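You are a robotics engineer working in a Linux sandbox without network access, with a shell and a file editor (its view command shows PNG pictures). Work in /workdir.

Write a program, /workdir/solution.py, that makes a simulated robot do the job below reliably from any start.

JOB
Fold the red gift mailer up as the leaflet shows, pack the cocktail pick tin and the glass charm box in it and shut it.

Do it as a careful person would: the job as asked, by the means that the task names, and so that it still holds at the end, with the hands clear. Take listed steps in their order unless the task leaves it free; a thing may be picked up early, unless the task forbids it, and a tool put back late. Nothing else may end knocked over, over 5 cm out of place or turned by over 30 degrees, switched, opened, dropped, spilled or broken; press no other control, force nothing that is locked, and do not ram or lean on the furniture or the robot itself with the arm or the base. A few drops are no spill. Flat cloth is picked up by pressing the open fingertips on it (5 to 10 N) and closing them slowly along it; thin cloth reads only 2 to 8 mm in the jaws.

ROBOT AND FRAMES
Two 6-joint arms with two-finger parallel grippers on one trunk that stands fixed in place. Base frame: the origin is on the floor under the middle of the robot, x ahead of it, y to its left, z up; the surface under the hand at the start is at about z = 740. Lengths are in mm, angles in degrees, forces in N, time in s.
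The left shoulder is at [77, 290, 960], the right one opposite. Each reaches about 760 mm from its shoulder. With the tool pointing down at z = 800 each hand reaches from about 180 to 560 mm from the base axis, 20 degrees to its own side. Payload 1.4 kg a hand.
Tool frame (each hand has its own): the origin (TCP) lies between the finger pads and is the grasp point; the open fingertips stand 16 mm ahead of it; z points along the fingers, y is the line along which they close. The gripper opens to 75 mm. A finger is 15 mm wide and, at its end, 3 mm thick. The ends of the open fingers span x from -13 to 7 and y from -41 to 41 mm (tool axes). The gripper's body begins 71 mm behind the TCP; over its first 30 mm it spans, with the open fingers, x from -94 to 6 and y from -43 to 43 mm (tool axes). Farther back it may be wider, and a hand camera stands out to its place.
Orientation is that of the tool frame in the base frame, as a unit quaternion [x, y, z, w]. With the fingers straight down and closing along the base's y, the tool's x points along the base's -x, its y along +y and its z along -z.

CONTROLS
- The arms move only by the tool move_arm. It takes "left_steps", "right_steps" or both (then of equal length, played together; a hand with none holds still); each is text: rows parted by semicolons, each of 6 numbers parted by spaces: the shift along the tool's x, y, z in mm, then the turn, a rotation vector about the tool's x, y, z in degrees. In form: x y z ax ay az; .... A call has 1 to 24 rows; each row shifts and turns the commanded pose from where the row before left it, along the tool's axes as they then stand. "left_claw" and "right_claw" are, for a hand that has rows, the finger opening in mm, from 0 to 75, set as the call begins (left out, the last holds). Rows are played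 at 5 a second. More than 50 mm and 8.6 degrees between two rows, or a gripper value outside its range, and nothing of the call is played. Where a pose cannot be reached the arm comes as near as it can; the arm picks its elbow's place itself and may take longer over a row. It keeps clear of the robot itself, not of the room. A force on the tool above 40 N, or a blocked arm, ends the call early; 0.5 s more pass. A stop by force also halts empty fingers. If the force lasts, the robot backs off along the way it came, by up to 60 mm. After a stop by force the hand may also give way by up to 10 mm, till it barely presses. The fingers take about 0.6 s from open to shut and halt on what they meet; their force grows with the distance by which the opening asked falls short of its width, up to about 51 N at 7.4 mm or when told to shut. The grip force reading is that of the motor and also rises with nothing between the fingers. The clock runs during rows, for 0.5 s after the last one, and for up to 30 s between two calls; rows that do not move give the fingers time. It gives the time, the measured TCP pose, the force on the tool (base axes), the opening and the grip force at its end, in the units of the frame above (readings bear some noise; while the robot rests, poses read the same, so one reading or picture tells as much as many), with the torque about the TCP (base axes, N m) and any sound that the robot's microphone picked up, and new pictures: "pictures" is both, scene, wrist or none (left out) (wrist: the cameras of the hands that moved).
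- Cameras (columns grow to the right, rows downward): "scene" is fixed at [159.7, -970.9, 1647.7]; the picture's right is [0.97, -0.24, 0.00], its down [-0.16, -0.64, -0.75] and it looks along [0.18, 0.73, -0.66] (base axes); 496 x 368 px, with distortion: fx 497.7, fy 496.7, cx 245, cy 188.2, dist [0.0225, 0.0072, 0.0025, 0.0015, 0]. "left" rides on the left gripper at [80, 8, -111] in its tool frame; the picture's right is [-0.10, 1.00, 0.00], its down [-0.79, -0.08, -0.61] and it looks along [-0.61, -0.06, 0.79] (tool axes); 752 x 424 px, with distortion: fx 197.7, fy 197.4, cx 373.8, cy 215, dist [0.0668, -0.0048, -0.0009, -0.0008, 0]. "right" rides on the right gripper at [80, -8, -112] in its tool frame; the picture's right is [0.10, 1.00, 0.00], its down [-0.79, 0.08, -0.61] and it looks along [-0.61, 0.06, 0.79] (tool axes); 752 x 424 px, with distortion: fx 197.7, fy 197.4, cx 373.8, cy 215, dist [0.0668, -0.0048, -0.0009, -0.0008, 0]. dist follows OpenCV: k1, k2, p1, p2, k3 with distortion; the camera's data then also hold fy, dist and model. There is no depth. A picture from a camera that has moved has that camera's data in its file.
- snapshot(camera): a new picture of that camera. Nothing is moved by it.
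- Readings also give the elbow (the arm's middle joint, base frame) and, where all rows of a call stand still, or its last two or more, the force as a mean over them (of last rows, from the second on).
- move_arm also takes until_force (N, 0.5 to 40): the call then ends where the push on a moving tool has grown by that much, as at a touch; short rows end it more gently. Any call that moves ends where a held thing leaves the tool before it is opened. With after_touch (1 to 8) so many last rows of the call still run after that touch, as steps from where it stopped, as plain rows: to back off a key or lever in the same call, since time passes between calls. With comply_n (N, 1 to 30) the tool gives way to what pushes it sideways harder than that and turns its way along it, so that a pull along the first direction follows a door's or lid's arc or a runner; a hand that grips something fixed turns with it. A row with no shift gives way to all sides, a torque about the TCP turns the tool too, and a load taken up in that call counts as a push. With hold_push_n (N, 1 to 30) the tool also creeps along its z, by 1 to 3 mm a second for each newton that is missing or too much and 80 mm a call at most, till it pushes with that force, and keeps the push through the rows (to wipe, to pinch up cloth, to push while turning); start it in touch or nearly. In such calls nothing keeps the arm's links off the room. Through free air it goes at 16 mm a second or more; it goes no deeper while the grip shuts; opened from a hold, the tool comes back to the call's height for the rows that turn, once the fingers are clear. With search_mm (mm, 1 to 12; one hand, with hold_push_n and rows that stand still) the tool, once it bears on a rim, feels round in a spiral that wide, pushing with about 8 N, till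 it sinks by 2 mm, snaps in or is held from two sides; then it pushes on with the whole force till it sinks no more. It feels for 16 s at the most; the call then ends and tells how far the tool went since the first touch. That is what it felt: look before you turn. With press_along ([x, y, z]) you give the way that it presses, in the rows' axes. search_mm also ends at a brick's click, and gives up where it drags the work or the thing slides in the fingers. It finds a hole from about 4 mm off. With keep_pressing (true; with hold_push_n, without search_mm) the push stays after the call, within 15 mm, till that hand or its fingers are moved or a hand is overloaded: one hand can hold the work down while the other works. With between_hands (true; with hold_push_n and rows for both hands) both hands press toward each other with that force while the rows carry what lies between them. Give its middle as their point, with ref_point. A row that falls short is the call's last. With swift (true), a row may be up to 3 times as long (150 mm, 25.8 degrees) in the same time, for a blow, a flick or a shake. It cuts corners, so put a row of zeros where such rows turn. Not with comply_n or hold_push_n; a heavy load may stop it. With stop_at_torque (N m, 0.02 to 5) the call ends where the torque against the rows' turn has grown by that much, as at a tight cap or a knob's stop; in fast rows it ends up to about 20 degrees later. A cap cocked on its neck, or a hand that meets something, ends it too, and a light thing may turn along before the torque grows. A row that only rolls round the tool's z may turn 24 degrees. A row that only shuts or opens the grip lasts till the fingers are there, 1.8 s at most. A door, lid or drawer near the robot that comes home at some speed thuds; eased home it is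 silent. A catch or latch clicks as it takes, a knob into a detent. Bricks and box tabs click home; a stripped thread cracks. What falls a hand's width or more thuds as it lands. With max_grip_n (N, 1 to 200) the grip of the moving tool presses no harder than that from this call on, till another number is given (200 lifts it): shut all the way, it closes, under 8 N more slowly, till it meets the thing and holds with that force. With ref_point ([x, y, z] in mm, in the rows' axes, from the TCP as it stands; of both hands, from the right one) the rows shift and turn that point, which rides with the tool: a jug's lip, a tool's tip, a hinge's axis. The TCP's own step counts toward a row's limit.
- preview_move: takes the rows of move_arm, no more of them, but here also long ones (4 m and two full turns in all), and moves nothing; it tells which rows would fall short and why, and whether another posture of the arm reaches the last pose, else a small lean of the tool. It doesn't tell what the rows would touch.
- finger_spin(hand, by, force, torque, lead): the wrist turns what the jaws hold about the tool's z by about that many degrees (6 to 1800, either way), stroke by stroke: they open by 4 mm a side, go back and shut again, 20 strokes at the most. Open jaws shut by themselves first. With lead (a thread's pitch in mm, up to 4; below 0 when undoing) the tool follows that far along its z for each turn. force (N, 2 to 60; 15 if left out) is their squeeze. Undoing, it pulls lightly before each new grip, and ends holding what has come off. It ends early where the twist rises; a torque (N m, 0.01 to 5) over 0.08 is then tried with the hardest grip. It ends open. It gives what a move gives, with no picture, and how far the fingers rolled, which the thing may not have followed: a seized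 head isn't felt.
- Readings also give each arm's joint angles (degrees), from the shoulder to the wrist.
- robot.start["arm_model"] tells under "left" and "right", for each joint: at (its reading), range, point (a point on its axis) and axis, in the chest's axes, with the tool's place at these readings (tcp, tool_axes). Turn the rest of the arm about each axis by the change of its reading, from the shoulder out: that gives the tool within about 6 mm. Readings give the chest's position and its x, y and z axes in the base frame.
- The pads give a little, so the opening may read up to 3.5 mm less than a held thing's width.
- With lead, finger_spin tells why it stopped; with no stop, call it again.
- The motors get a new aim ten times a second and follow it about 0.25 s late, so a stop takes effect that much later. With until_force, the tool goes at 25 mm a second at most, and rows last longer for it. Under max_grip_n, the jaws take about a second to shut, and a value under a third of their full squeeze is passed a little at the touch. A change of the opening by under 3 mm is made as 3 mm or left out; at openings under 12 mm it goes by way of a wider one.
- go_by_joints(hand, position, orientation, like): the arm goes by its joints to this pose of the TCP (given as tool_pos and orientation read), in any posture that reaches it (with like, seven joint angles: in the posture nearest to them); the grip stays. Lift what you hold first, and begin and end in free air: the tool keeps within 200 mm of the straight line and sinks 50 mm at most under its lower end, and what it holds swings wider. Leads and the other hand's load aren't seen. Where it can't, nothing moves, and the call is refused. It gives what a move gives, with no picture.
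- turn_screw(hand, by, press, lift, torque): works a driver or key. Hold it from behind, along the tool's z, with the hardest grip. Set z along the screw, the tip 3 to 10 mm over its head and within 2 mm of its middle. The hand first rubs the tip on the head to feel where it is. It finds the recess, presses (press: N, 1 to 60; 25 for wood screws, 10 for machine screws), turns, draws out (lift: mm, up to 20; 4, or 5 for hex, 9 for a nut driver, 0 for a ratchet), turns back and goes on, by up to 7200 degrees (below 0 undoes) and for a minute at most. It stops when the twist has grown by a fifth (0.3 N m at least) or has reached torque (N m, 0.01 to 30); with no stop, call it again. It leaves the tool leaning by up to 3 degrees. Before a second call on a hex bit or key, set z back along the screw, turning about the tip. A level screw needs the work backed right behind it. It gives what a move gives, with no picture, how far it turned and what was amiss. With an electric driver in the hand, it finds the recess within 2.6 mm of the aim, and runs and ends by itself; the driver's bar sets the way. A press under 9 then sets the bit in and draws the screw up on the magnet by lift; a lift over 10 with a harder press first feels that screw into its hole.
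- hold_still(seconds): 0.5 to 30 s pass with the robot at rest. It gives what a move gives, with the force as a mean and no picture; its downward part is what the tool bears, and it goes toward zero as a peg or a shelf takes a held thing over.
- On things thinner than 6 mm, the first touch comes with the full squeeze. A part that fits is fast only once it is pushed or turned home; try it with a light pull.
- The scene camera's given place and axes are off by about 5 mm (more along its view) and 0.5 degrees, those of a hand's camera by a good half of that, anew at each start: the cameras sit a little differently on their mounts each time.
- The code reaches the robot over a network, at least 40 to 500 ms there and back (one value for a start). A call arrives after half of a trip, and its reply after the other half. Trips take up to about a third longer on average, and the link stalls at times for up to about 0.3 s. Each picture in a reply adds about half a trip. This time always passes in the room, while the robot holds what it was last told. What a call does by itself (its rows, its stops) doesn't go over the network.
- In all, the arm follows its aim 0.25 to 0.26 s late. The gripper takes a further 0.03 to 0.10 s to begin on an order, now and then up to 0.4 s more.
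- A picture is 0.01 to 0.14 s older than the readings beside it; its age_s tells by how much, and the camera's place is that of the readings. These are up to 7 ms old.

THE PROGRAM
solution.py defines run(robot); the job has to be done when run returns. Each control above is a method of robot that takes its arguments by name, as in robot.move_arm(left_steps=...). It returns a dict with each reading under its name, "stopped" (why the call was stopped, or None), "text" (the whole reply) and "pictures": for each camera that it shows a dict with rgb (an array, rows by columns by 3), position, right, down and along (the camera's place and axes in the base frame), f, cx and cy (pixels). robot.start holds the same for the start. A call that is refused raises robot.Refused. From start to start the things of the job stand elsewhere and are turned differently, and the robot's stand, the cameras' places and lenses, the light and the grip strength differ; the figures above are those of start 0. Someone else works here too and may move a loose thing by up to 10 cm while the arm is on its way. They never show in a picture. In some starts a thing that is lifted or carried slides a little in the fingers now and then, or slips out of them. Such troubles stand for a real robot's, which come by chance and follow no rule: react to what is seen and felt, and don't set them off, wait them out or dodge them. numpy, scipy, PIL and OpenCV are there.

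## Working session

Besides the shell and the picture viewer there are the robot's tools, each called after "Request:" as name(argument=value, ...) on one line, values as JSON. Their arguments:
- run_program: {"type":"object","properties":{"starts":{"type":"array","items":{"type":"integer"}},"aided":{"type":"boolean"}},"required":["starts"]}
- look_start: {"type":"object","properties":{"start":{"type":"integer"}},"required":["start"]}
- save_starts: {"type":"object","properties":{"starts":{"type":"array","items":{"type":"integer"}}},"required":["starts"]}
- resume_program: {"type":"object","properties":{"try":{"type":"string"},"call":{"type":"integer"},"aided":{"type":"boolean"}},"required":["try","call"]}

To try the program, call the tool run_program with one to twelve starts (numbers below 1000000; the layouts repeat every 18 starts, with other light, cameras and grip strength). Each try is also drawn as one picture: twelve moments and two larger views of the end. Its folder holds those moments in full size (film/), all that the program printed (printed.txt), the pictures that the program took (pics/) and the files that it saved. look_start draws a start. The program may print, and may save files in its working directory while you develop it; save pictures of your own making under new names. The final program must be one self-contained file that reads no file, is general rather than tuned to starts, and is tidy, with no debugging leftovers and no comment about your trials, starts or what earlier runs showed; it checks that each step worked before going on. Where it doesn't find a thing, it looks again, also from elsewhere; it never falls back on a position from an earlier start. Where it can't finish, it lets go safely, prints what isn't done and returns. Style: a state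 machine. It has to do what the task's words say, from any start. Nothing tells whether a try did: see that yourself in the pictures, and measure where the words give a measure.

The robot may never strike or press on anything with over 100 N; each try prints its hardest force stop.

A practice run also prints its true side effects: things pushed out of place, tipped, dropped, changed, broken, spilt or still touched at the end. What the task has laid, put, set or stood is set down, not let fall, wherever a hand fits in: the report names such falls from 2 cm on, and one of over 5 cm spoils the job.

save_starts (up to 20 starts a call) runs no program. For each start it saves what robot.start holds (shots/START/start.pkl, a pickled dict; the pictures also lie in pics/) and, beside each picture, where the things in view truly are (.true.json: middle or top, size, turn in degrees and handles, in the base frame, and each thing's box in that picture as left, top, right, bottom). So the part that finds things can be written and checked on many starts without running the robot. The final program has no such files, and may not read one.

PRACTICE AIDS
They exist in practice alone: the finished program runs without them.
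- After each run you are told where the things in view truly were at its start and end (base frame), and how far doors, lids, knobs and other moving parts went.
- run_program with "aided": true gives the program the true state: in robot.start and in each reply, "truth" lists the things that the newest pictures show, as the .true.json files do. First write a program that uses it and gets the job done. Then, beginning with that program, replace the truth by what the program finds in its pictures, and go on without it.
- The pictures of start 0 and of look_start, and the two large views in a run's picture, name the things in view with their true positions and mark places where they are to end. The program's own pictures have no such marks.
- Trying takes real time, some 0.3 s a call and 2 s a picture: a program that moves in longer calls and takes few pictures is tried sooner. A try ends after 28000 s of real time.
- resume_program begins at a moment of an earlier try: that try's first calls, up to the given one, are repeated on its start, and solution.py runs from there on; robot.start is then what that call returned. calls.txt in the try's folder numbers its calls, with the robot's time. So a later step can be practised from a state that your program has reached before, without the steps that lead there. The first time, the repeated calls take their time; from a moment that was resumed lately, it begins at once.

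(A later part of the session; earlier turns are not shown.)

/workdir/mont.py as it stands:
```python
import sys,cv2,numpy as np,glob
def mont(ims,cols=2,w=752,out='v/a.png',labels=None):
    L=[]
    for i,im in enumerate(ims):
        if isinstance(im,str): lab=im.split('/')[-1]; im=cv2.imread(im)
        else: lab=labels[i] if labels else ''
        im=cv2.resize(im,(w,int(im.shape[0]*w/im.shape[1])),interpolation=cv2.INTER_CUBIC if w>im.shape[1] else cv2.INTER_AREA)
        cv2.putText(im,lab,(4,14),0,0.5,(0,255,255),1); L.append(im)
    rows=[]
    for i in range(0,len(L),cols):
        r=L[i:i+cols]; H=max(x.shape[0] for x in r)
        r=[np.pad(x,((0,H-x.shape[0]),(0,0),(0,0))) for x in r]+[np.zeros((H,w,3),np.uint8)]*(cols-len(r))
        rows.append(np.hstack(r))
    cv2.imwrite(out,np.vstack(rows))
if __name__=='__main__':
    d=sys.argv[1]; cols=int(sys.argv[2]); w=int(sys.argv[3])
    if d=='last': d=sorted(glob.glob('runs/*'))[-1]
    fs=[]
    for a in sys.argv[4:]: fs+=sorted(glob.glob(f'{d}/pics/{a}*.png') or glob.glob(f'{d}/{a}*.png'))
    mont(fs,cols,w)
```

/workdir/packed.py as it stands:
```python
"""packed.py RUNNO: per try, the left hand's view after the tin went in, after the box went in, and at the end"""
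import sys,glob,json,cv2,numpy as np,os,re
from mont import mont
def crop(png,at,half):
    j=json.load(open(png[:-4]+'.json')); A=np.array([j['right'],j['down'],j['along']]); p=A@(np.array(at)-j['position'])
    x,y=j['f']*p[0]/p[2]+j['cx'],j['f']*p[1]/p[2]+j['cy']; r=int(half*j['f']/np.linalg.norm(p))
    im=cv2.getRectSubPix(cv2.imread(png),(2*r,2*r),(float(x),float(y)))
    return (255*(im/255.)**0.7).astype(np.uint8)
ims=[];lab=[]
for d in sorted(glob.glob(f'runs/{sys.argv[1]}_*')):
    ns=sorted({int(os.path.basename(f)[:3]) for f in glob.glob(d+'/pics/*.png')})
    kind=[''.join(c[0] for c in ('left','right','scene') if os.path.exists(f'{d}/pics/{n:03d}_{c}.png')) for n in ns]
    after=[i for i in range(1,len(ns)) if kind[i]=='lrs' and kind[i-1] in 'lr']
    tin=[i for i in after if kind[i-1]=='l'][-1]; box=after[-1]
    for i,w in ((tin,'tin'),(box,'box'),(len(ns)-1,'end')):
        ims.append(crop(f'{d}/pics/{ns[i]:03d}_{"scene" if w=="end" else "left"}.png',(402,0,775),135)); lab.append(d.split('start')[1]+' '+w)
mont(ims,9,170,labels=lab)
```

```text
truly, at the start (base frame, mm): red gift mailer middle [342.0, 15.0, 741.0], turned -93.0 degrees; cocktail pick tin middle [411.0, 360.0, 749.0], turned 155.0 degrees; red gift mailer inside top [346.0, 14.0, 743.0], turned -93.0 degrees; glass charm box middle [402.0, -323.0, 750.0], turned 70.0 degrees; red gift mailer right front ear middle [250.0, -96.0, 741.0], turned to -0.0 degrees (shut 90.0, open 0.0); red gift mailer left outer wall middle [349.0, 139.0, 741.0], turned to -0.0 degrees (shut 90.0, open 0.0); red gift mailer left front ear middle [262.0, 134.0, 741.0], turned to -0.0 degrees (shut 90.0, open 0.0); red gift mailer left wall top middle [351.0, 174.0, 741.0], turned to 0.0 degrees (shut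 90.0, open 0.0); red gift mailer left inner wall middle [353.0, 208.0, 741.0], turned to 0.0 degrees (shut 90.0, open 0.0); red gift mailer right outer wall middle [336.0, -110.0, 741.0], turned to -0.0 degrees (shut 90.0, open 0.0); red gift mailer front wall middle [255.0, 19.0, 741.0], turned to 0.0 degrees (shut 90.0, open 0.0); red gift mailer right wall top middle [334.0, -145.0, 741.0], turned to 0.0 degrees (shut 90.0, open 0.0); red gift mailer right inner wall middle [332.0, -179.0, 741.0], turned to 0.0 degrees (shut 90.0, open 0.0); red gift mailer left back ear middle [435.0, 125.0, 741.0], turned to 0.0 degrees (shut 90.0, open 0.0); red gift mailer right back ear middle [423.0, -105.0, 741.0], turned to 0.0 degrees (shut 90.0, open 0.0); red gift mailer back wall middle [431.0, 10.0, 741.0], turned to -0.0 degrees (shut 90.0, open 0.0)
truly, at the end (base frame, mm): red gift mailer right wall top middle [391.0, -111.0, 805.0], turned to 81.8 degrees (shut 90.0, open 0.0); red gift mailer left wall top middle [390.0, 69.0, 805.0], turned to 80.9 degrees (shut 90.0, open 0.0); red gift mailer right outer wall middle [391.0, -114.0, 773.0], turned to 89.6 degrees (shut 90.0, open 0.0); red gift mailer right inner wall middle [391.0, -107.0, 774.0], turned to 97.4 degrees (shut 90.0, open 0.0); red gift mailer left outer wall middle [390.0, 73.0, 773.0], turned to 89.6 degrees (shut 90.0, open 0.0); red gift mailer left inner wall middle [390.0, 65.0, 775.0], turned to 98.4 degrees (shut 90.0, open 0.0); red gift mailer lid middle [391.0, -21.0, 802.0], turned to 91.5 degrees (shut 90.0, open 0.0); red gift mailer front wall middle [333.0, -21.0, 773.0], turned to 89.3 degrees (shut 90.0, open 0.0); red gift mailer tuck flap middle [336.0, -21.0, 772.0],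 turned to 88.1 degrees (shut 90.0, open 0.0); red gift mailer back wall middle [446.0, -21.0, 773.0], turned to 90.9 degrees (shut 90.0, open 0.0); mailer leaflet middle [770.0, 70.0, 873.0], turned -75.0 degrees
truly, parts that move: red gift mailer right front ear turns from 90 (shut) to 0 (open) degrees: -0 at the start, -13.4 to 147.7 on the way, 89.5 at the end; red gift mailer left outer wall turns from 90 (shut) to 0 (open) degrees: -0 at the start, -0.7 to 90.4 on the way, 89.6 at the end; red gift mailer left front ear turns from 90 (shut) to 0 (open) degrees: -0 at the start, -13.4 to 148.8 on the way, 89.5 at the end; red gift mailer left wall top turns from 90 (shut) to 0 (open) degrees: 0 at the start, -0.2 to 99.5 on the way, 80.9 at the end; red gift mailer left inner wall turns from 90 (shut) to 0 (open) degrees: 0 at the start, 0 to 104.6 on the way, 98.4 at the end; red gift mailer right outer wall turns from 90 (shut) to 0 (open) degrees: -0 at the start, -1.7 to 90.4 on the way, 89.6 at the end; red gift mailer front wall turns from 90 (shut) to 0 (open) degrees: 0 at the start, 0 to 141.3 on the way, 89.3 at the end; red gift mailer right wall top turns from 90 (shut) to 0 (open) degrees: 0 at the start, -0.2 to 97.6 on the way, 81.8 at the end
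The mailer is folded, packed and shut.

start 2019: the program ran to its end; ended at 1003 s after 462 calls; force stops 0; side effects: none; picture: runs/099_start2019/film.png
truly, at the start (base frame, mm): red gift mailer middle [371.0, 92.0, 741.0], turned -125.0 degrees; cocktail pick tin middle [424.0, 456.0, 749.0], turned -92.0 degrees; red gift mailer inside top [374.0, 89.0, 743.0], turned -125.0 degrees; glass charm box middle [438.0, -262.0, 750.0], turned -17.0 degrees; red gift mailer right back ear middle [376.0, -52.0, 741.0], turned to 0.0 degrees (shut 90.0, open 0.0); red gift mailer right inner wall middle [260.0, -67.0, 741.0], turned to 0.0 degrees (shut 90.0, open 0.0); red gift mailer right wall top middle [280.0, -39.0, 741.0], turned to 0.0 degrees (shut 90.0, open 0.0); red gift mailer right outer wall middle [300.0, -11.0, 741.0], turned to -0.0 degrees (shut 90.0, open 0.0); red gift mailer right lid wing middle [454.0, -95.0, 741.0], turned to 0.0 degrees (shut 90.0, open 0.0); red gift mailer right front ear middle [234.0, 47.0, 741.0], turned to -0.0 degrees (shut 90.0, open 0.0); red gift mailer back wall middle [443.0, 41.0, 741.0], turned to -0.0 degrees (shut 90.0, open 0.0); red gift mailer lid middle [514.0, -8.0, 741.0], turned to -0.0 degrees (shut 90.0, open 0.0); red gift mailer front wall middle [299.0, 142.0, 741.0], turned to 0.0 degrees (shut 90.0, open 0.0); red gift mailer tuck flap middle [582.0, -56.0, 741.0], turned to -0.0 degrees (shut 90.0, open 0.0); red gift mailer left back ear middle [508.0, 136.0, 741.0], turned to 0.0 degrees (shut 90.0, open 0.0); red gift mailer left lid wing middle [575.0, 78.0, 741.0], turned to 0.0 degrees (shut 90.0, open 0.0)
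truly, at the end (base frame, mm): red gift mailer right wall top middle [406.0, -86.0, 805.0], turned to 81.5 degrees (shut 90.0, open 0.0); red gift mailer left wall top middle [394.0, 94.0, 805.0], turned to 79.8 degrees (shut 90.0, open 0.0); red gift mailer right outer wall middle [406.0, -89.0, 773.0], turned to 89.6 degrees (shut 90.0, open 0.0); red gift mailer right inner wall middle [405.0, -82.0, 775.0], turned to 97.8 degrees (shut 90.0, open 0.0); red gift mailer left outer wall middle [394.0, 97.0, 773.0], turned to 89.6 degrees (shut 90.0, open 0.0); red gift mailer left inner wall middle [394.0, 90.0, 775.0], turned to 99.5 degrees (shut 90.0, open 0.0); red gift mailer left lid wing middle [396.0, 86.0, 779.0], turned to 89.0 degrees (shut 90.0, open 0.0); red gift mailer lid middle [400.0, 4.0, 802.0], turned to 91.5 degrees (shut 90.0, open 0.0); red gift mailer front wall middle [343.0, 0.0, 773.0], turned to 89.3 degrees (shut 90.0, open 0.0); red gift mailer tuck flap middle [346.0, 0.0, 772.0], turned to 88.1 degrees (shut 90.0, open 0.0); red gift mailer back wall middle [456.0, 8.0, 773.0], turned to 90.9 degrees (shut 90.0, open 0.0); mailer leaflet middle [778.0, -59.0, 873.0], turned -95.0 degrees
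truly, parts that move: red gift mailer right back ear turns from 90 (shut) to 0 (open) degrees: 0 at the start, -19.4 to 154.9 on the way, 89.5 at the end; red gift mailer right inner wall turns from 90 (shut) to 0 (open) degrees: 0 at the start, -0.1 to 103.8 on the way, 97.8 at the end; red gift mailer right wall top turns from 90 (shut) to 0 (open) degrees: 0 at the start, -0.4 to 98.9 on the way, 81.5 at the end; red gift mailer right outer wall turns from 90 (shut) to 0 (open) degrees: -0 at the start, -1.1 to 90.4 on the way, 89.6 at the end; red gift mailer right lid wing turns from 90 (shut) to 0 (open) degrees: 0 at the start, -1.4 to 89.7 on the way, 89 at the end; red gift mailer right front ear turns from 90 (shut) to 0 (open) degrees: -0 at the start, -15.8 to 149.5 on the way, 89.5 at the end; red gift mailer back wall turns from 90 (shut) to 0 (open) degrees: -0 at the start, -0 to 144.8 on the way, 90.9 at the end; red gift mailer lid turns from 90 (shut) to 0 (open) degrees: -0 at the start, -4.1 to 91.5 on the way, 91.5 at the end
pack: stopped in row 7 (right hand): the held thing left the tool; the commanded pose is now the measured one
The mailer is folded, packed and shut.

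start 2020: the program ran to its end; ended at 981 s after 433 calls; force stops 0; side effects: none; picture: runs/099_start2020/film.png
truly, at the start (base frame, mm): red gift mailer middle [353.0, -81.0, 741.0], turned -123.0 degrees; cocktail pick tin middle [463.0, 204.0, 749.0], turned -164.0 degrees; red gift mailer inside top [356.0, -83.0, 743.0], turned -123.0 degrees; glass charm box middle [432.0, -363.0, 750.0], turned 69.0 degrees; red gift mailer right wall top middle [267.0, -216.0, 741.0], turned to 0.0 degrees (shut 90.0, open 0.0); red gift mailer right inner wall middle [248.0, -245.0, 741.0], turned to 0.0 degrees (shut 90.0, open 0.0); red gift mailer right outer wall middle [286.0, -187.0, 741.0], turned to -0.0 degrees (shut 90.0, open 0.0); red gift mailer right back ear middle [364.0, -225.0, 741.0], turned to 0.0 degrees (shut 90.0, open 0.0); red gift mailer right lid wing middle [444.0, -264.0, 741.0], turned to 0.0 degrees (shut 90.0, open 0.0); red gift mailer right front ear middle [218.0, -131.0, 741.0], turned to -0.0 degrees (shut 90.0, open 0.0); red gift mailer back wall middle [427.0, -129.0, 741.0], turned to -0.0 degrees (shut 90.0, open 0.0); red gift mailer lid middle [500.0, -175.0, 741.0], turned to -0.0 degrees (shut 90.0, open 0.0); red gift mailer front wall middle [279.0, -34.0, 741.0], turned to 0.0 degrees (shut 90.0, open 0.0); door lever middle [39.0, 572.0, 1021.0], turned to -0.0 degrees (shut 0.0, open 40.0); red gift mailer tuck flap middle [570.0, -220.0, 741.0], turned to -0.0 degrees (shut 90.0, open 0.0); red gift mailer left back ear middle [488.0, -31.0, 741.0], turned to 0.0 degrees (shut 90.0, open 0.0)
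truly, at the end (base frame, mm): red gift mailer right wall top middle [404.0, -98.0, 805.0], turned to 80.4 degrees (shut 90.0, open 0.0); red gift mailer left wall top middle [412.0, 82.0, 805.0], turned to 81.7 degrees (shut 90.0, open 0.0); red gift mailer right outer wall middle [404.0, -102.0, 773.0], turned to 89.6 degrees (shut 90.0, open 0.0); red gift mailer right inner wall middle [404.0, -94.0, 775.0], turned to 98.8 degrees (shut 90.0, open 0.0); red gift mailer right lid wing middle [406.0, -90.0, 779.0], turned to 89.0 degrees (shut 90.0, open 0.0); red gift mailer left outer wall middle [412.0, 85.0, 773.0], turned to 89.6 degrees (shut 90.0, open 0.0); red gift mailer left inner wall middle [412.0, 78.0, 775.0], turned to 97.6 degrees (shut 90.0, open 0.0); red gift mailer lid middle [409.0, -8.0, 802.0], turned to 91.5 degrees (shut 90.0, open 0.0); red gift mailer front wall middle [351.0, -6.0, 773.0], turned to 89.3 degrees (shut 90.0, open 0.0); mailer leaflet middle [730.0, 40.0, 873.0], turned -74.0 degrees
truly, parts that move: red gift mailer right wall top turns from 90 (shut) to 0 (open) degrees: 0 at the start, -0.5 to 99.1 on the way, 80.4 at the end; red gift mailer right inner wall turns from 90 (shut) to 0 (open) degrees: 0 at the start, -0.2 to 110.7 on the way, 98.8 at the end; red gift mailer right outer wall turns from 90 (shut) to 0 (open) degrees: -0 at the start, -1.4 to 90.4 on the way, 89.6 at the end; red gift mailer right back ear turns from 90 (shut) to 0 (open) degrees: 0 at the start, -14.3 to 156.6 on the way, 89.5 at the end; red gift mailer right lid wing turns from 90 (shut) to 0 (open) degrees: 0 at the start, 0 to 89 on the way, 89 at the end; red gift mailer right front ear turns from 90 (shut) to 0 (open) degrees: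 -0 at the start, -8.7 to 149 on the way, 89.5 at the end; red gift mailer back wall turns from 90 (shut) to 0 (open) degrees: -0 at the start, -0 to 143 on the way, 91.2 at the end; red gift mailer lid turns from 90 (shut) to 0 (open) degrees: -0 at the start, -2.6 to 91.5 on the way, 91.5 at the end
The mailer is folded, packed and shut.

start 2021: the program ran to its end; ended at 996 s after 446 calls; force stops 0; side effects: none; picture: runs/099_start2021/film.png
truly, at the start (base frame, mm): red gift mailer middle [307.0, 21.0, 741.0], turned -86.0 degrees; cocktail pick tin middle [403.0, 249.0, 749.0], turned 23.0 degrees; red gift mailer inside top [311.0, 21.0, 743.0], turned -86.0 degrees; glass charm box middle [314.0, -351.0, 750.0], turned -1.0 degrees; red gift mailer right outer wall middle [316.0, -104.0, 741.0], turned to -0.0 degrees (shut 90.0, open 0.0); red gift mailer right wall top middle [318.0, -138.0, 741.0], turned to 0.0 degrees (shut 90.0, open 0.0); red gift mailer left back ear middle [385.0, 142.0, 741.0], turned to 0.0 degrees (shut 90.0, open 0.0); red gift mailer right inner wall middle [321.0, -173.0, 741.0], turned to 0.0 degrees (shut 90.0, open 0.0); red gift mailer left wall top middle [296.0, 180.0, 741.0], turned to 0.0 degrees (shut 90.0, open 0.0); red gift mailer left outer wall middle [298.0, 146.0, 741.0], turned to -0.0 degrees (shut 90.0, open 0.0); red gift mailer left inner wall middle [293.0, 215.0, 741.0], turned to 0.0 degrees (shut 90.0, open 0.0); red gift mailer right back ear middle [402.0, -88.0, 741.0], turned to 0.0 degrees (shut 90.0, open 0.0); red gift mailer right front ear middle [229.0, -100.0, 741.0], turned to -0.0 degrees (shut 90.0, open 0.0); red gift mailer left lid wing middle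 [474.0, 138.0, 741.0], turned to 0.0 degrees (shut 90.0, open 0.0); red gift mailer back wall middle [395.0, 27.0, 741.0], turned to -0.0 degrees (shut 90.0, open 0.0); red gift mailer left front ear middle [212.0, 130.0, 741.0], turned to -0.0 degrees (shut 90.0, open 0.0)
truly, at the end (base frame, mm): red gift mailer right wall top middle [395.0, -93.0, 805.0], turned to 81.3 degrees (shut 90.0, open 0.0); red gift mailer left wall top middle [398.0, 88.0, 805.0], turned to 79.1 degrees (shut 90.0, open 0.0); red gift mailer right outer wall middle [395.0, -96.0, 773.0], turned to 89.6 degrees (shut 90.0, open 0.0); red gift mailer right inner wall middle [395.0, -89.0, 775.0], turned to 98.0 degrees (shut 90.0, open 0.0); red gift mailer left outer wall middle [398.0, 91.0, 773.0], turned to 89.7 degrees (shut 90.0, open 0.0); red gift mailer left inner wall middle [398.0, 84.0, 775.0], turned to 100.1 degrees (shut 90.0, open 0.0); red gift mailer lid middle [397.0, -3.0, 802.0], turned to 91.5 degrees (shut 90.0, open 0.0); red gift mailer front wall middle [340.0, -2.0, 773.0], turned to 89.3 degrees (shut 90.0, open 0.0); mailer leaflet middle [701.0, -190.0, 873.0], turned -93.0 degrees
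truly, parts that move: red gift mailer right outer wall turns from 90 (shut) to 0 (open) degrees: -0 at the start, -0 to 90.4 on the way, 89.6 at the end; red gift mailer right wall top turns from 90 (shut) to 0 (open) degrees: 0 at the start, -0.4 to 98.3 on the way, 81.3 at the end; red gift mailer left back ear turns from 90 (shut) to 0 (open) degrees: 0 at the start, -23.2 to 153.4 on the way, 89.5 at the end; red gift mailer right inner wall turns from 90 (shut) to 0 (open) degrees: 0 at the start, 0 to 110.2 on the way, 98 at the end; red gift mailer left wall top turns from 90 (shut) to 0 (open) degrees: 0 at the start, -0.3 to 99.5 on the way, 79.1 at the end; red gift mailer left outer wall turns from 90 (shut) to 0 (open) degrees: -0 at the start, -0 to 90.4 on the way, 89.7 at the end; red gift mailer left inner wall turns from 90 (shut) to 0 (open) degrees: 0 at the start, 0 to 106 on the way, 100.1 at the end; red gift mailer right back ear turns from 90 (shut) to 0 (open) degrees: 0 at the start, -23.2 to 149.7 on the way, 89.5 at the end
The mailer is folded, packed and shut.

start 2022: the program ran to its end; ended at 976 s after 466 calls; force stops 0; side effects: none; picture: runs/099_start2022/film.png
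truly, at the start (base frame, mm): red gift mailer middle [286.0, -88.0, 741.0], turned -60.0 degrees; cocktail pick tin middle [405.0, 275.0, 749.0], turned -53.0 degrees; red gift mailer inside top [289.0, -86.0, 743.0], turned -60.0 degrees; glass charm box middle [350.0, -388.0, 750.0], turned -126.0 degrees; red gift mailer left back ear middle [305.0, 55.0, 741.0], turned to 0.0 degrees (shut 90.0, open 0.0); red gift mailer left outer wall middle [224.0, 21.0, 741.0], turned to -0.0 degrees (shut 90.0, open 0.0); red gift mailer left wall top middle [207.0, 51.0, 741.0], turned to 0.0 degrees (shut 90.0, open 0.0); red gift mailer left inner wall middle [190.0, 81.0, 741.0], turned to 0.0 degrees (shut 90.0, open 0.0); red gift mailer left lid wing middle [386.0, 90.0, 741.0], turned to 0.0 degrees (shut 90.0, open 0.0); red gift mailer back wall middle [363.0, -45.0, 741.0], turned to -0.0 degrees (shut 90.0, open 0.0); red gift mailer left front ear middle [154.0, -31.0, 741.0], turned to -0.0 degrees (shut 90.0, open 0.0); red gift mailer lid middle [438.0, -2.0, 741.0], turned to -0.0 degrees (shut 90.0, open 0.0); red gift mailer front wall middle [210.0, -131.0, 741.0], turned to 0.0 degrees (shut 90.0, open 0.0); red gift mailer tuck flap middle [510.0, 39.0, 741.0], turned to -0.0 degrees (shut 90.0, open 0.0); red gift mailer right back ear middle [418.0, -145.0, 741.0], turned to 0.0 degrees (shut 90.0, open 0.0); red gift mailer right outer wall middle [347.0, -197.0, 741.0], turned to -0.0 degrees (shut 90.0, open 0.0)
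truly, at the end (base frame, mm): red gift mailer right wall top middle [401.0, -100.0, 805.0], turned to 79.3 degrees (shut 90.0, open 0.0); red gift mailer left wall top middle [401.0, 81.0, 805.0], turned to 79.8 degrees (shut 90.0, open 0.0); red gift mailer right outer wall middle [401.0, -103.0, 773.0], turned to 89.7 degrees (shut 90.0, open 0.0); red gift mailer left outer wall middle [401.0, 84.0, 773.0], turned to 89.6 degrees (shut 90.0, open 0.0); red gift mailer right inner wall middle [401.0, -96.0, 775.0], turned to 99.9 degrees (shut 90.0, open 0.0); red gift mailer right lid wing middle [402.0, -92.0, 779.0], turned to 89.0 degrees (shut 90.0, open 0.0); red gift mailer left inner wall middle [401.0, 77.0, 775.0], turned to 99.4 degrees (shut 90.0, open 0.0); red gift mailer lid middle [402.0, -9.0, 802.0], turned to 91.5 degrees (shut 90.0, open 0.0); red gift mailer front wall middle [344.0, -9.0, 773.0], turned to 89.3 degrees (shut 90.0, open 0.0); red gift mailer back wall middle [457.0, -9.0, 773.0], turned to 90.9 degrees (shut 90.0, open 0.0); mailer leaflet middle [731.0, -81.0, 873.0], turned -83.0 degrees
truly, parts that move: red gift mailer left back ear turns from 90 (shut) to 0 (open) degrees: 0 at the start, -12.5 to 152 on the way, 89.5 at the end; red gift mailer left outer wall turns from 90 (shut) to 0 (open) degrees: -0 at the start, -1 to 90.4 on the way, 89.6 at the end; red gift mailer left wall top turns from 90 (shut) to 0 (open) degrees: 0 at the start, -0.3 to 99.5 on the way, 79.8 at the end; red gift mailer left inner wall turns from 90 (shut) to 0 (open) degrees: 0 at the start, 0 to 109.1 on the way, 99.4 at the end; red gift mailer left lid wing turns from 90 (shut) to 0 (open) degrees: 0 at the start, -1.4 to 89 on the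 way, 89 at the end; red gift mailer back wall turns from 90 (shut) to 0 (open) degrees: -0 at the start, -0 to 142.1 on the way, 90.9 at the end; red gift mailer left front ear turns from 90 (shut) to 0 (open) degrees: -0 at the start, -14.9 to 148.8 on the way, 89.5 at the end; red gift mailer lid turns from 90 (shut) to 0 (open) degrees: -0 at the start, -3.7 to 91.5 on the way, 91.5 at the end
The mailer is folded, packed and shut.

start 2024: the program ran to its end; ended at 973 s after 466 calls; force stops 0; side effects: none; picture: runs/099_start2024/film.png
truly, at the start (base frame, mm): red gift mailer middle [391.0, 191.0, 741.0], turned -121.0 degrees; cocktail pick tin middle [486.0, 500.0, 749.0], turned -88.0 degrees; red gift mailer inside top [394.0, 189.0, 743.0], turned -121.0 degrees; glass charm box middle [456.0, -222.0, 750.0], turned 85.0 degrees; door lever middle [89.0, 772.0, 1021.0], turned to -0.0 degrees (shut 0.0, open 40.0); red gift mailer left front ear middle [375.0, 335.0, 741.0], turned to -0.0 degrees (shut 90.0, open 0.0); red gift mailer front wall middle [315.0, 237.0, 741.0], turned to 0.0 degrees (shut 90.0, open 0.0); red gift mailer left inner wall middle [490.0, 358.0, 741.0], turned to 0.0 degrees (shut 90.0, open 0.0)
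truly, at the end (base frame, mm): red gift mailer right wall top middle [381.0, -101.0, 805.0], turned to 81.2 degrees (shut 90.0, open 0.0); red gift mailer left wall top middle [382.0, 79.0, 805.0], turned to 82.2 degrees (shut 90.0, open 0.0); red gift mailer right outer wall middle [381.0, -104.0, 773.0], turned to 89.6 degrees (shut 90.0, open 0.0); red gift mailer right inner wall middle [381.0, -97.0, 775.0], turned to 98.1 degrees (shut 90.0, open 0.0); red gift mailer left outer wall middle [382.0, 83.0, 773.0], turned to 89.6 degrees (shut 90.0, open 0.0); red gift mailer left inner wall middle [382.0, 76.0, 774.0], turned to 97.1 degrees (shut 90.0, open 0.0); red gift mailer left lid wing middle [383.0, 72.0, 779.0], turned to 89.0 degrees (shut 90.0, open 0.0); red gift mailer lid middle [382.0, -11.0, 802.0], turned to 91.5 degrees (shut 90.0, open 0.0); red gift mailer tuck flap middle [328.0, -10.0, 772.0], turned to 88.1 degrees (shut 90.0, open 0.0); red gift mailer front wall middle [325.0, -10.0, 773.0], turned to 89.3 degrees (shut 90.0, open 0.0); red gift mailer back wall middle [437.0, -11.0, 773.0], turned to 90.9 degrees (shut 90.0, open 0.0); mailer leaflet middle [799.0, 170.0, 873.0], turned -95.0 degrees
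truly, parts that move: door lever turns from 0 (shut) to 40 (open) degrees: -0 at the start, -0 to -0 on the way, -0 at the end; red gift mailer left front ear turns from 90 (shut) to 0 (open) degrees: -0 at the start, -7.8 to 148.6 on the way, 89.5 at the end; red gift mailer front wall turns from 90 (shut) to 0 (open) degrees: 0 at the start, 0 to 138.7 on the way, 89.3 at the end; red gift mailer left inner wall turns from 90 (shut) to 0 (open) degrees: 0 at the start, 0 to 110.8 on the way, 97.1 at the end; red gift mailer left wall top turns from 90 (shut) to 0 (open) degrees: 0 at the start, -0.4 to 99.5 on the way, 82.2 at the end; red gift mailer left outer wall turns from 90 (shut) to 0 (open) degrees: -0 at the start, -0.2 to 90.4 on the way, 89.6 at the end; red gift mailer right inner wall turns from 90 (shut) to 0 (open) degrees: 0 at the start, 0 to 102.4 on the way, 98.1 at the end; red gift mailer right back ear turns from 90 (shut) to 0 (open) degrees: 0 at the start, -22.8 to 155.8 on the way, 89.5 at the end
The mailer is folded, packed and shut.
```

```bash
cd /workdir && grep -n "=== .* pack" runs/099_start2019/out.txt | head; awk '/=== .* pack/{p=1} /=== .* tuck_wings/{p=0} p' runs/099_start2019/out.txt | sed 's/ M(.*y[-0-9]*)//' | cut -c1-130 | sed -n 20,48p; for d in runs/099_*; do echo "$(basename $d): $(grep '===' $d/out.txt | awk '{print $3}' | uniq -c | awk '{printf "%s ", $1}')"; done; python3 packed.py 099
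```

```text
409:=== 339 pack t=724 real=1260 [399.2   1.3 -90.7] fw=89 bw=89 lfe=90 lbe=90 low=90 lwt=80 liw=100 rfe=90 rbe=90 row=90 rwt=82 riw=98
431:=== 357 pack t=764 real=1302 [399.    1.3 -90.7] fw=89 bw=89 lfe=90 lbe=90 low=90 lwt=80 liw=100 rfe=90 rbe=90 row=90 rwt=82 riw=98
432:=== 357 pack t=764 real=1302 [399.    1.3 -90.7] fw=89 bw=89 lfe=90 lbe=90 low=90 lwt=80 liw=100 rfe=90 rbe=90 row=90 rwt=82 riw=98
449:=== 370 pack t=790 real=1326 [399.2   1.  -90.7] fw=89 bw=89 lfe=90 lbe=90 low=90 lwt=80 liw=100 rfe=90 rbe=90 row=90 rwt=82 riw=98
469:=== 386 pack t=818 real=1356 [403.    0.2 -86.3] fw=89 bw=89 lfe=90 lbe=90 low=90 lwt=80 liw=100 rfe=90 rbe=90 row=90 rwt=82 riw=98
489:=== 402 pack t=849 real=1391 [402.7   0.2 -86.4] fw=89 bw=89 lfe=90 lbe=90 low=90 lwt=80 liw=100 rfe=90 rbe=90 row=90 rwt=82 riw=98
490:=== 402 pack t=849 real=1391 [402.7   0.2 -86.4] fw=89 bw=89 lfe=90 lbe=90 low=90 lwt=80 liw=100 rfe=90 rbe=90 row=90 rwt=82 riw=98
356 stow:1430 L(-170 -18 128)e(0 2 3)o52
357 stand_by:925 L(-247 -30 152)e(-3 3 2)o75 R(249 -24 149)e(3 4 -1)o75
  LOOK True est fw=93 bw=89 err [ -5.  -10.7  -1.7]  
=== 357 pack t=764 real=1302 [399.    1.3 -90.7] fw=89 bw=89 lfe=90 lbe=90 low=90 lwt=80 liw=100 rfe=90 rbe=90 row=90 rwt=82 riw=9
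=== 357 pack t=764 real=1302 [399.    1.3 -90.7] fw=89 bw=89 lfe=90 lbe=90 low=90 lwt=80 liw=100 rfe=90 rbe=90 row=90 rwt=82 riw=9
358 stays_put:1353 R(347 -2 84)e(-1 0 -1)o75
  item glass charm box [ 395.5 -350.5   87. ] err [-11.5  -9.5] -3
359 stays_put:1353 R(354 0 38)e(2 -1 -2)o75
  item glass charm box [ 394. -354.   87.] err [-13. -13.] -3
360 pick:1369 R(357 0 31)e(2 1 -1)o75
361 pick:1369 R(356 -2 30)e(1 -1 -2)o75
362 pick:1370 R(357 -2 6)e(2 -1 0)o75
363 pick:1373 R(357 -2 6)e(2 -1 0)o75
364 pick:1373 R(357 -3 5)e(1 -2 -1)o75
365 claw:781<pick:1374 R(356 -1 4)e(1 -1 -2)o51
366 carry:1385<stow:1425 R(209 -11 34)e(-1 -1 0)o22 >> ['stopped in row 7 (right hand): the held thing left the tool; the commande
367 withdraw:936 L(-247 -28 151)e(0 1 0)o75 R(207 -9 35)e(-2 2 1)o0
368 withdraw:938 L(-247 -28 151)e(0 1 0)o75 R(206 -10 35)e(-3 1 1)o20
369 withdraw:945 L(-270 -24 183)e(0 4 -1)o75 R(202 -15 121)e(-4 3 1)o20
370 stand_by:925 L(-242 -31 148)e(2 2 -2)o75 R(245 -22 152)e(0 5 2)o75
  LOOK True est fw=93 bw=89 err [ -4.8 -11.   -1.7]  
=== 370 pack t=790 real=1326 [399.2   1.  -90.7] fw=89 bw=89 lfe=90 lbe=90 low=90 lwt=80 liw=100 rfe=90 rbe=90 row=90 rwt=82 riw=9
371 stays_put:1353 R(206 -11 84)e(-3 1 -1)o75
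  item glass charm box [ 388.5 -204.5   83. ] err [-8.5 -8.5] -4
372 stays_put:1353 R(204 -2 38)e(-2 6 -2)o75 rlw=-1
  item glass charm box [ 385.5 -206.    87. ] err [-11.5 -10. ] 0
373 pick:1369 R(207 -10 31)e(0 2 -1)o75
374 pick:1369 R(207 -13 29)e(0 -2 -3)o75
375 pick:1370 R(206 -10 8)e(-1 1 2)o75
099_start2002: 1 4 2 6 3 2 5 3 6 5 3 4 
099_start2003: 1 3 2 4 3 2 5 3 7 5 3 4 
099_start2004: 2 5 2 5 3 2 5 3 6 5 3 3 
099_start2005: 1 4 2 4 3 2 5 3 6 5 3 3 
099_start2006: 1 4 2 3 3 2 5 3 5 5 3 3 
099_start2007: 1 4 2 4 3 2 5 3 5 5 3 3 
099_start2018: 1 4 2 3 3 2 5 3 6 5 3 4 
099_start2019: 1 4 2 3 3 2 5 3 5 7 3 4 
099_start2020: 1 3 2 3 3 2 5 3 6 5 3 3 
099_start2021: 1 3 2 5 3 2 5 3 6 5 3 3 
099_start2022: 1 4 2 5 3 2 5 3 5 5 3 3 
099_start2024: 1 4 2 4 3 2 5 3 6 5 3 4 
```

View /workdir/v/a.png

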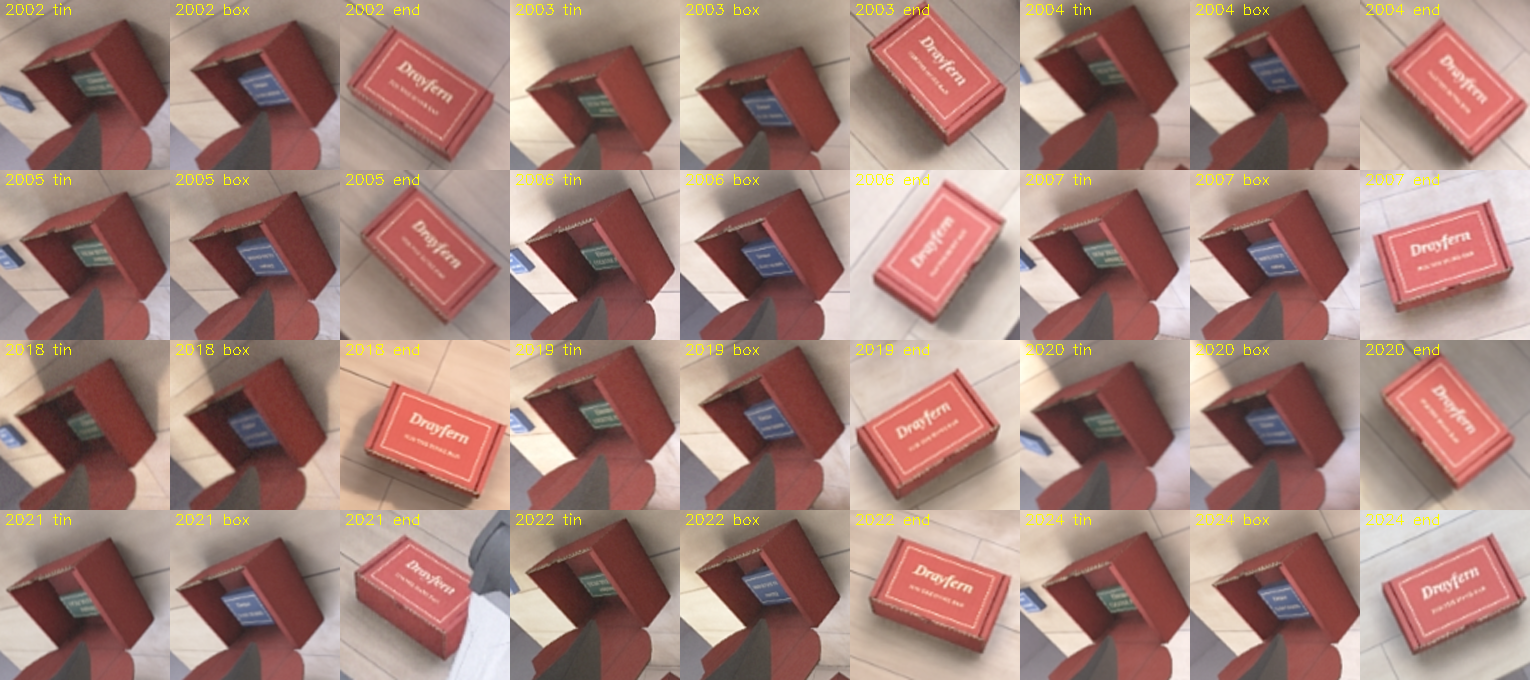

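```bash
cd /workdir && sed -n 449,470p runs/099_start2019/out.txt | cut -c1-150; cat dry2.py | cut -c1-260 | head -70; cat t38.py | cut -c1-200 | head -30
```

```text
=== 370 pack t=790 real=1326 [399.2   1.  -90.7] fw=89 bw=89 lfe=90 lbe=90 low=90 lwt=80 liw=100 rfe=90 rbe=90 row=90 rwt=82 riw=98
371 stays_put:1353 R(206 -11 84)e(-3 1 -1)o75 M(-11 5 y2)
  item glass charm box [ 388.5 -204.5   83. ] err [-8.5 -8.5] -4
372 stays_put:1353 R(204 -2 38)e(-2 6 -2)o75 rlw=-1 M(-10 9 y6)
  item glass charm box [ 385.5 -206.    87. ] err [-11.5 -10. ] 0
373 pick:1369 R(207 -10 31)e(0 2 -1)o75 M(-10 9 y6)
374 pick:1369 R(207 -13 29)e(0 -2 -3)o75 M(-10 9 y6)
375 pick:1370 R(206 -10 8)e(-1 1 2)o75 M(-10 9 y6)
376 pick:1373 R(206 -10 8)e(-1 1 2)o75 M(-10 9 y6)
377 pick:1373 R(206 -13 5)e(-1 -1 -1)o75 M(-10 9 y6)
378 claw:781<pick:1374 R(205 -13 4)e(-2 -1 -2)o51 M(-10 9 y6)
379 carry:1385<park:1415 R(353 6 19)e(2 1 1)o51 M(-10 9 y6)
380 set_down:1391 R(353 8 19)e(2 3 2)o51 M(-10 9 y6)
381 set_down:1391 R(352 7 16)e(1 2 0)o51 M(-10 9 y6)
382 carry:1385<set_down:1392 R(352 1 4)e(1 -4 -1)o51 M(-10 9 y6)
383 set_down:1393 R(353 0 4)e(1 -1 0)o51 M(-10 9 y6)
384 claw:781<set_down:1394 R(353 -1 3)e(1 -2 -1)o62 M(-10 9 y6)
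385 lift:819<park:1419 R(354 -1 82)e(1 0 -1)o62 M(-10 9 y6)
386 stand_by:925 L(-242 -33 148)e(3 0 -2)o75 R(245 -29 149)e(-1 -2 -1)o75 M(-10 9 y6)
  LOOK True est fw=93 bw=88 err [ -5.  -10.8  -1.3]  
=== 386 pack t=818 real=1356 [403.    0.2 -86.3] fw=89 bw=89 lfe=90 lbe=90 low=90 lwt=80 liw=100 rfe=90 rbe=90 row=90 rwt=82 riw=98
387 stays_put:1353 R(344 -34 82)e(-4 -2 -3)o75 M(-10 6 y1)
"""Dry run of the new Hands: perfect tracking; prints tight clearances."""
import sys,types,pickle,glob
O={}; exec(open('plan.py').read(),O)
for f in sorted(glob.glob('src/[a-f]_*.py')): exec(compile(open(f).read(),f,'exec'))
exec(compile(open('src/z_dev.py').read(),'z','exec'))
DEV.log=lambda *a:None; DEV.item=lambda *a:None
LAB=np.array(['B']*18+['C']*12+['F']*(2*len(O['FV']))+['W']*7)
INV={v:k for k,v in SH.items()}
def find_item(*a): return True
class Dry(Hands):
    def __init__(s,i=10):
        s.start=pickle.load(open(f'shots/{i}/start.pkl','rb')); Hands.__init__(s,types.SimpleNamespace(start=s.start),Mailer()); s.recs=[]; s.width=None
    def call(s,c,**a):
        for sd,arm in s.arms.items():
            arm.opening=a.get(arm.name+'_claw',arm.opening)
            if arm.opening==0: arm.opening=s.width or 2
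        s.reply=dict(stopped=None,text='',pictures={})
    def tip(s,side,finger=0.0):
        o,fr=s.mailer.frame(); p,R,_=s.arms[side].aim; return fr.T@(p+finger*R[:,1]-o)
    def views(s,*a): return {LEFT:None,RIGHT:None}
    def sight(s,side): pass
    def go(s,ways,claws=None,stride=35,twist=7.5,**kw):
        o,fr=s.mailer.frame(); tr={}
        s.call('x',**{NAME[k]+'_claw':v for k,v in (claws or {}).items()})
        for side,arm in s.arms.items():
            w=ways.get(side,[]); t=tr[side]=[arm.aim]
            for p1,R1,F1 in arm.with_wide_turns_split([(o+fr@(st.at-st.finger*st.axes[:,1]),fr@st.axes,fr@st.force) for st in (w if isinstance(w,list) else [w])]):
                p,R,F=t[-1]; r=rotvec(R.T@R1)
                k=max(1,int(np.ceil(max(norm(p1-p)/stride,norm(r)/twist,norm(F1-F)/2.5)-.05)))
                t+=[(p+(p1-p)*i/k,R@rotation(r*i/k),F+(F1-F)*i/k) for i in range(1,k+1)]
            arm.aim=t[-1]
        f=sys._getframe(1); w=[]
        while f and len(w)<2:
            if f.f_code.co_name not in ('<module>','settle','track','stage','<lambda>'): w.append(f'{f.f_code.co_name}:{f.f_lineno}')
            f=f.f_back
        s.recs.append(('<'.join(w),tr,s.mailer.place.copy(),{k:a.opening for k,a in s.arms.items()}))
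    def card(s,**k):
        for a,v in k.items(): s.mailer.angle['base' if a=='base' else INV[a]]=v
    def old(s): return {SH[k]:v for k,v in s.mailer.angle.items() if k in SH}
    def stage(s,fn,head=2,tail=2,end={},label='',quiet=False):
        s.recs=[]; c0=s.old(); fn(); s.card(**end); c1=s.old(); s.stand_by(); n=len(s.recs); out=[]
        for j,(w,tr,pl,op) in enumerate(s.recs):
            card=c1 if j>=n-1-tail else c0 if j<head else None; bad={}; H={}; m=max(map(len,tr.values())); Q=rotation(pl[2]*Z); o=vec(*pl[:2],740)
            def put(k,v,lim,i):
                if v<lim and v<bad.get(k,(99,))[0]: bad[k]=(v,i)
            for i in range(m):
                for sd in SIDES:
                    if i<len(tr[sd]):
                        p,R,F=tr[sd][i]; h=NAME[sd][0]; H[sd]=x=O['Hand'](NAME[sd],Q.T@(p-o),Q.T@R,op[sd],0,Q.T@F,X=pl[0],Y=pl[1],yaw=pl[2])
                        if len(tr[sd])==1: continue
                        put(h+'J%d'%x.j,x.jm,12,i); put(h+':plate',x.plate,20,i); put(h+':table',x.table,5,i)
                        cw=x.cv@Q.T+o; put(h+':leaf',((575+(cw[:,2]-740)*.6-cw[:,0])*.857-x.rv).min(),15,i)
                        if card is not None:
                            cv,r=x.cv,x.rv
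                            for part in 'FBCW':
                                x.cv,x.rv=cv[LAB==part],r[LAB==part]
                                for k,v in x.card(card,skip=20 if part=='F' else 0).items(): put(f'{h}{part}:{k}',v,10 if part!='F' else 3,i)
                put('apart',O['apart'](H[LEFT],H[RIGHT]),20,i)
            if bad: out.append(f'  {j}/{n-1} {w} '+' '.join(f'{k}={v:.0f}@{i}/{m-1}' for k,(v,i) in bad.items()))
        if out or not quiet: print('##',label or s.recs[0][0]); print('\n'.join(out)) if out else None
# fake robot with perfect kinematics to exercise Rig.go / play for crashes
from h import *
class Fake:
    start=START
    class Refused(Exception): pass
    def __init__(s): s.p={n:(np.array(START[n+'_tool_pos']),Rotation.from_quat(START[n+'_orientation']).as_matrix()) for n in('left','right')}; s.r=dict(START); s.short=False
    def move_arm(s,**a):
        r=dict(s.r,stopped=None,text='')
        for n in s.p:
            rows=[np.array(x.split(),float) for x in a.get(n+'_steps','').split(';') if x]; assert len(rows)<=24
            if s.short: rows=rows[:2]; r['text']='left hand out of reach, approached as far as the arm can: row 2 (row 2: the arm would meet the other arm; short by 0.0 mm and 2.0 degrees)'
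            for w in rows:
                assert norm(w[:3])<=50 and norm(w[3:])<=8.6
                p,R=s.p[n]; s.p[n]=p+R@w[:3],R@rotation(w[3:])
            r[n+'_tool_pos']=s.p[n][0]; r[n+'_orientation']=Rotation.from_matrix(s.p[n][1]).as_quat(); r[n+'_opening']=a.get(n+'_claw',r[n+'_opening'])
        s.r=r; return r
DEV.log=lambda *a:None
f=Fake(); j=Job(f); H=j.hands; H.stand_by(); print(H.tip(LEFT)-H.aimed(LEFT).at,[norm(H.arms[s].command[0]-f.p[NAME[s]][0]) for s in SIDES])
H.take_pictures(); H.claw([LEFT],20); H.withdraw(); f.short=True
try: H.stand_by(45)
except Trouble as t: print(t)
print([norm(H.arms[s].command[0]-f.p[NAME[s]][0]) for s in SIDES]); f.short=False
H.go({LEFT:H.fixed(455,500,30,blade(0,0,0,-90))}); print(H.arms[LEFT].aimed_joints); H.go({LEFT:H.fixed(400,210,30,blade(0,0,0,90))}); print(H.arms[LEFT].aimed_joints)
j.mailer.angle.update(back=90,lid=48,flap=20); H.stand_by(); print(H.tuck_flap()); H.stand_by()
it=j.items[0]; it.place=vec(400,350,90); H.arms[LEFT].opening=42; f.r['left_opening']=42; H.load=(LEFT,it,(400,350,5,blade(0,0,0,90))); H.withdraw(); print(H.load,H.tip(LEFT))
```

```bash
cd /workdir && grep -h ">>" runs/097_*/out.txt runs/099_*/out.txt | grep -v click | sed -E 's/^[0-9]+ ([^ ]+) .*>> \[.(.{0,14}).*(left the tool|out of reach|thud|force).*/\1 \3/' | sort | uniq -c | sort -rn | cut -c1-150; echo; grep -h -B3 -A4 "out of reach" runs/097_start52/out.txt | cut -c1-330; echo; grep -h "LOOK" runs/097_*/out.txt runs/099_*/out.txt | grep -c False; grep -h "LOOK" runs/097_*/out.txt runs/099_*/out.txt | grep -oE "[a-z]+=-?[0-9]+/-?[0-9]+" | awk -F'[=/]' '{d=$2-$3; if(d<0)d=-d; if(d>12) print $0}' | sort | uniq -c | sort -rn | head -30 | tr '\n' ' '
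```

```text
     18 seat_inner_wall:1311 left the tool
      6 claw:781<raise_front_wall:1113 left the tool
      3 claw:781<seat_inner_wall:1320 out of reach
      1 squeeze:1548 left the tool
      1 roll_inner_wall:1279 left the tool
      1 carry:1385<stow:1425 left the tool

292 seat_inner_wall:1318 R(88 2 22)e(-1 2 -1)o9 rwt=76 riw=104 M(6 11 y-2)
293 seat_inner_wall:1318 R(88 2 22)e(-1 2 -1)o10 rwt=78 riw=102 M(6 11 y-2)
294 seat_inner_wall:1319 R(87 4 26)e(-1 3 4)o10 M(5 13 y-1 t1)
295 claw:781<seat_inner_wall:1320 R(87 5 27)e(0 4 4)o34 M(5 12 y-1) >> ["right hand out of reach, approached as far as the arm can: row 1 (row 1: the arm can't take that pose from this posture; short by 0.0 mm and 4.0 degrees)"]
296 seat_inner_wall:1321 R(175 -29 111)e(5 1 -4)o34 M(5 12 y-1)
297 release_front_wall:1218 L(-60 -55 34)e(-1 0 1)o2 M(5 12 y-1)
298 claw:781<release_front_wall:1219 L(-59 -55 34)e(-1 0 1)o24 M(5 12 y-1)
299 release_front_wall:1220 L(-152 -54 126)e(-2 1 1)o24 M(5 12 y-1)

0
```

```bash
cd /workdir && for d in runs/097_* runs/099_*; do echo "$(basename $d): bw $(grep -E '=== .* crease_back_wall' $d/out.txt | grep -oE ' bw=[0-9]+' | sed 's/ bw=//' | tr '\n' ' ') fw $(grep -E '=== .* (crease_front_wall)' $d/out.txt | grep -oE ' fw=[0-9]+' | sed 's/ fw=//' | tr '\n' ' ') press $(grep -c 'press_rim.*lift\|lift.*press_rim' $d/out.txt) curled $(grep -c roll_curled $d/out.txt) tow $(grep -c ' slide.*tow' $d/out.txt) lid $(grep -E '=== .* shut_lid' $d/out.txt | grep -oE ' (l|tf)=[0-9]+' | sed 's/ l=/ /; s/ tf=/\//' | tr -d '\n')"; done; sed -n 1,14p runs/099_start2004/out.txt | cut -c1-170
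```

```text
097_start45: bw 31 28 146  fw 45 84  press 0 curled 0 tow 0 lid  50/20 43/48 42/48 92/88
097_start46: bw 30 28 141 141 142  fw 44 83  press 0 curled 0 tow 0 lid  50/20 42/50 92/88
097_start47: bw 29 26 143 141  fw 44 83  press 0 curled 0 tow 0 lid  48/20 45/48 92/88
097_start48: bw 30 27 140 140 142  fw 45 84  press 1 curled 0 tow 0 lid  51/20 43/51 92/88
097_start49: bw 30 27 144 146  fw 44 84  press 0 curled 0 tow 0 lid  48/20 45/49 92/88
097_start50: bw 29 26 142 143  fw 45 83  press 1 curled 0 tow 0 lid  49/20 46/48 92/88
097_start51: bw 30 28 145  fw 45 84  press 0 curled 0 tow 0 lid  51/20 42/50 92/88
097_start52: bw 29 28 146  fw 45 83  press 2 curled 0 tow 0 lid  48/20 45/50 92/88
097_start53: bw 31 28 145  fw 45 84  press 0 curled 0 tow 0 lid  50/20 46/48 92/88
097_start55: bw 30 27 145  fw 45 82  press 0 curled 0 tow 0 lid  48/21 47/47 92/88
097_start58: bw 30 27 144 146  fw 44 83  press 1 curled 0 tow 0 lid  49/20 47/46 92/88
097_start59: bw 30 27 140 80 141  fw 45 84  press 1 curled 0 tow 0 lid  50/20 44/48 92/88
099_start2002: bw 30 27 140 140 141 142  fw 45 82  press 1 curled 0 tow 0 lid  50/20 46/49 45/49 92/88
099_start2003: bw 30 27 144 145  fw 45 84  press 2 curled 0 tow 0 lid  51/19 40/51 53/51 92/88
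099_start2004: bw 30 27 140 140 142  fw 45 84  press 1 curled 0 tow 0 lid  49/20 44/49 92/88
099_start2005: bw 30 27 144 147  fw 45 84  press 1 curled 0 tow 0 lid  49/20 47/46 92/88
099_start2006: bw 30 27 144  fw 45 83  press 0 curled 0 tow 0 lid  49/20 45/48 92/88
099_start2007: bw 31 28 144 146  fw 44 84  press 0 curled 0 tow 0 lid  50/20 46/47 92/88
099_start2018: bw 30 28 143  fw 45 84  press 1 curled 0 tow 0 lid  50/19 38/53 53/53 92/88
099_start2019: bw 31 28 145  fw 45 85  press 0 curled 0 tow 0 lid  51/19 40/52 52/51 92/88
099_start2020: bw 30 28 143  fw 45 83  press 1 curled 0 tow 0 lid  49/19 45/48 92/88
099_start2021: bw 30 27 141 141 146  fw 44 83  press 1 curled 0 tow 0 lid  50/19 46/48 92/88
099_start2022: bw 30 27 140 140 142  fw 44 85  press 0 curled 0 tow 0 lid  49/20 43/50 92/88
099_start2024: bw 31 28 144 146  fw 45 82  press 1 curled 0 tow 0 lid  48/21 46/47 45/47 92/88
=== 0 find_blank t=0 real=0 [380.   0. -90.] 
=== 0 find_blank t=0 real=1 [297.4 -99.6 -59.3] 
1 stand_by:925 L(-277 182 194)e(-1 1 -1)o75 R(223 -116 194)e(0 -2 -1)o75 M(-16 -4 y-1)
  sight left 0.95 [ -0.8 -18.5  -3.6] [-2.4 -0.4  1.3]
  sight right 0.98 [ -0.7 -17.9   0. ] [-1.8 -4.2  0.2]
2 stand_by:925 L(-248 142 151)e(-1 -1 1)o75 R(177 -103 150)e(0 -2 0)o75 M(-14 5 y0)
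  sight left 0.96 [  0.1 -18.1  -1.9] [-2.4 -0.2  1.3]
  sight right 1.00 [  0.2 -19.8  -2.2] [-1.9 -4.2  0.2]
calibration [-0.7  0.7 -0.5 -1.1 -2.3  1.  -0.3 -0.1  0.6  0.  -0.  -0. ] [-0.4 -1.4 -0.1 -3.2  0.5 -0.8  0.4  0.  -0.5  0.  -0.1 -0. ] [ 5.4 15.3  0.1] [0.8 3.1 0.9 3.4]
3 stand_by:925 L(-243 135 151)e(2 -1 1)o75 R(181 -108 149)e(2 1 -1)o75 M(-4 -8 y0)
  LOOK True est  err [9.1 0.2 0.1]  
=== 3 calibrate t=7 real=14 [295.1 -87.8 -59.9] 
4 stays_put:1353 L(-257 271 85)e(-1 -3 0)o75 M(-4 -8 y0)
  item cocktail pick tin [408.5 271.  -56. ] err [ 3.5 -4. ] -3
```

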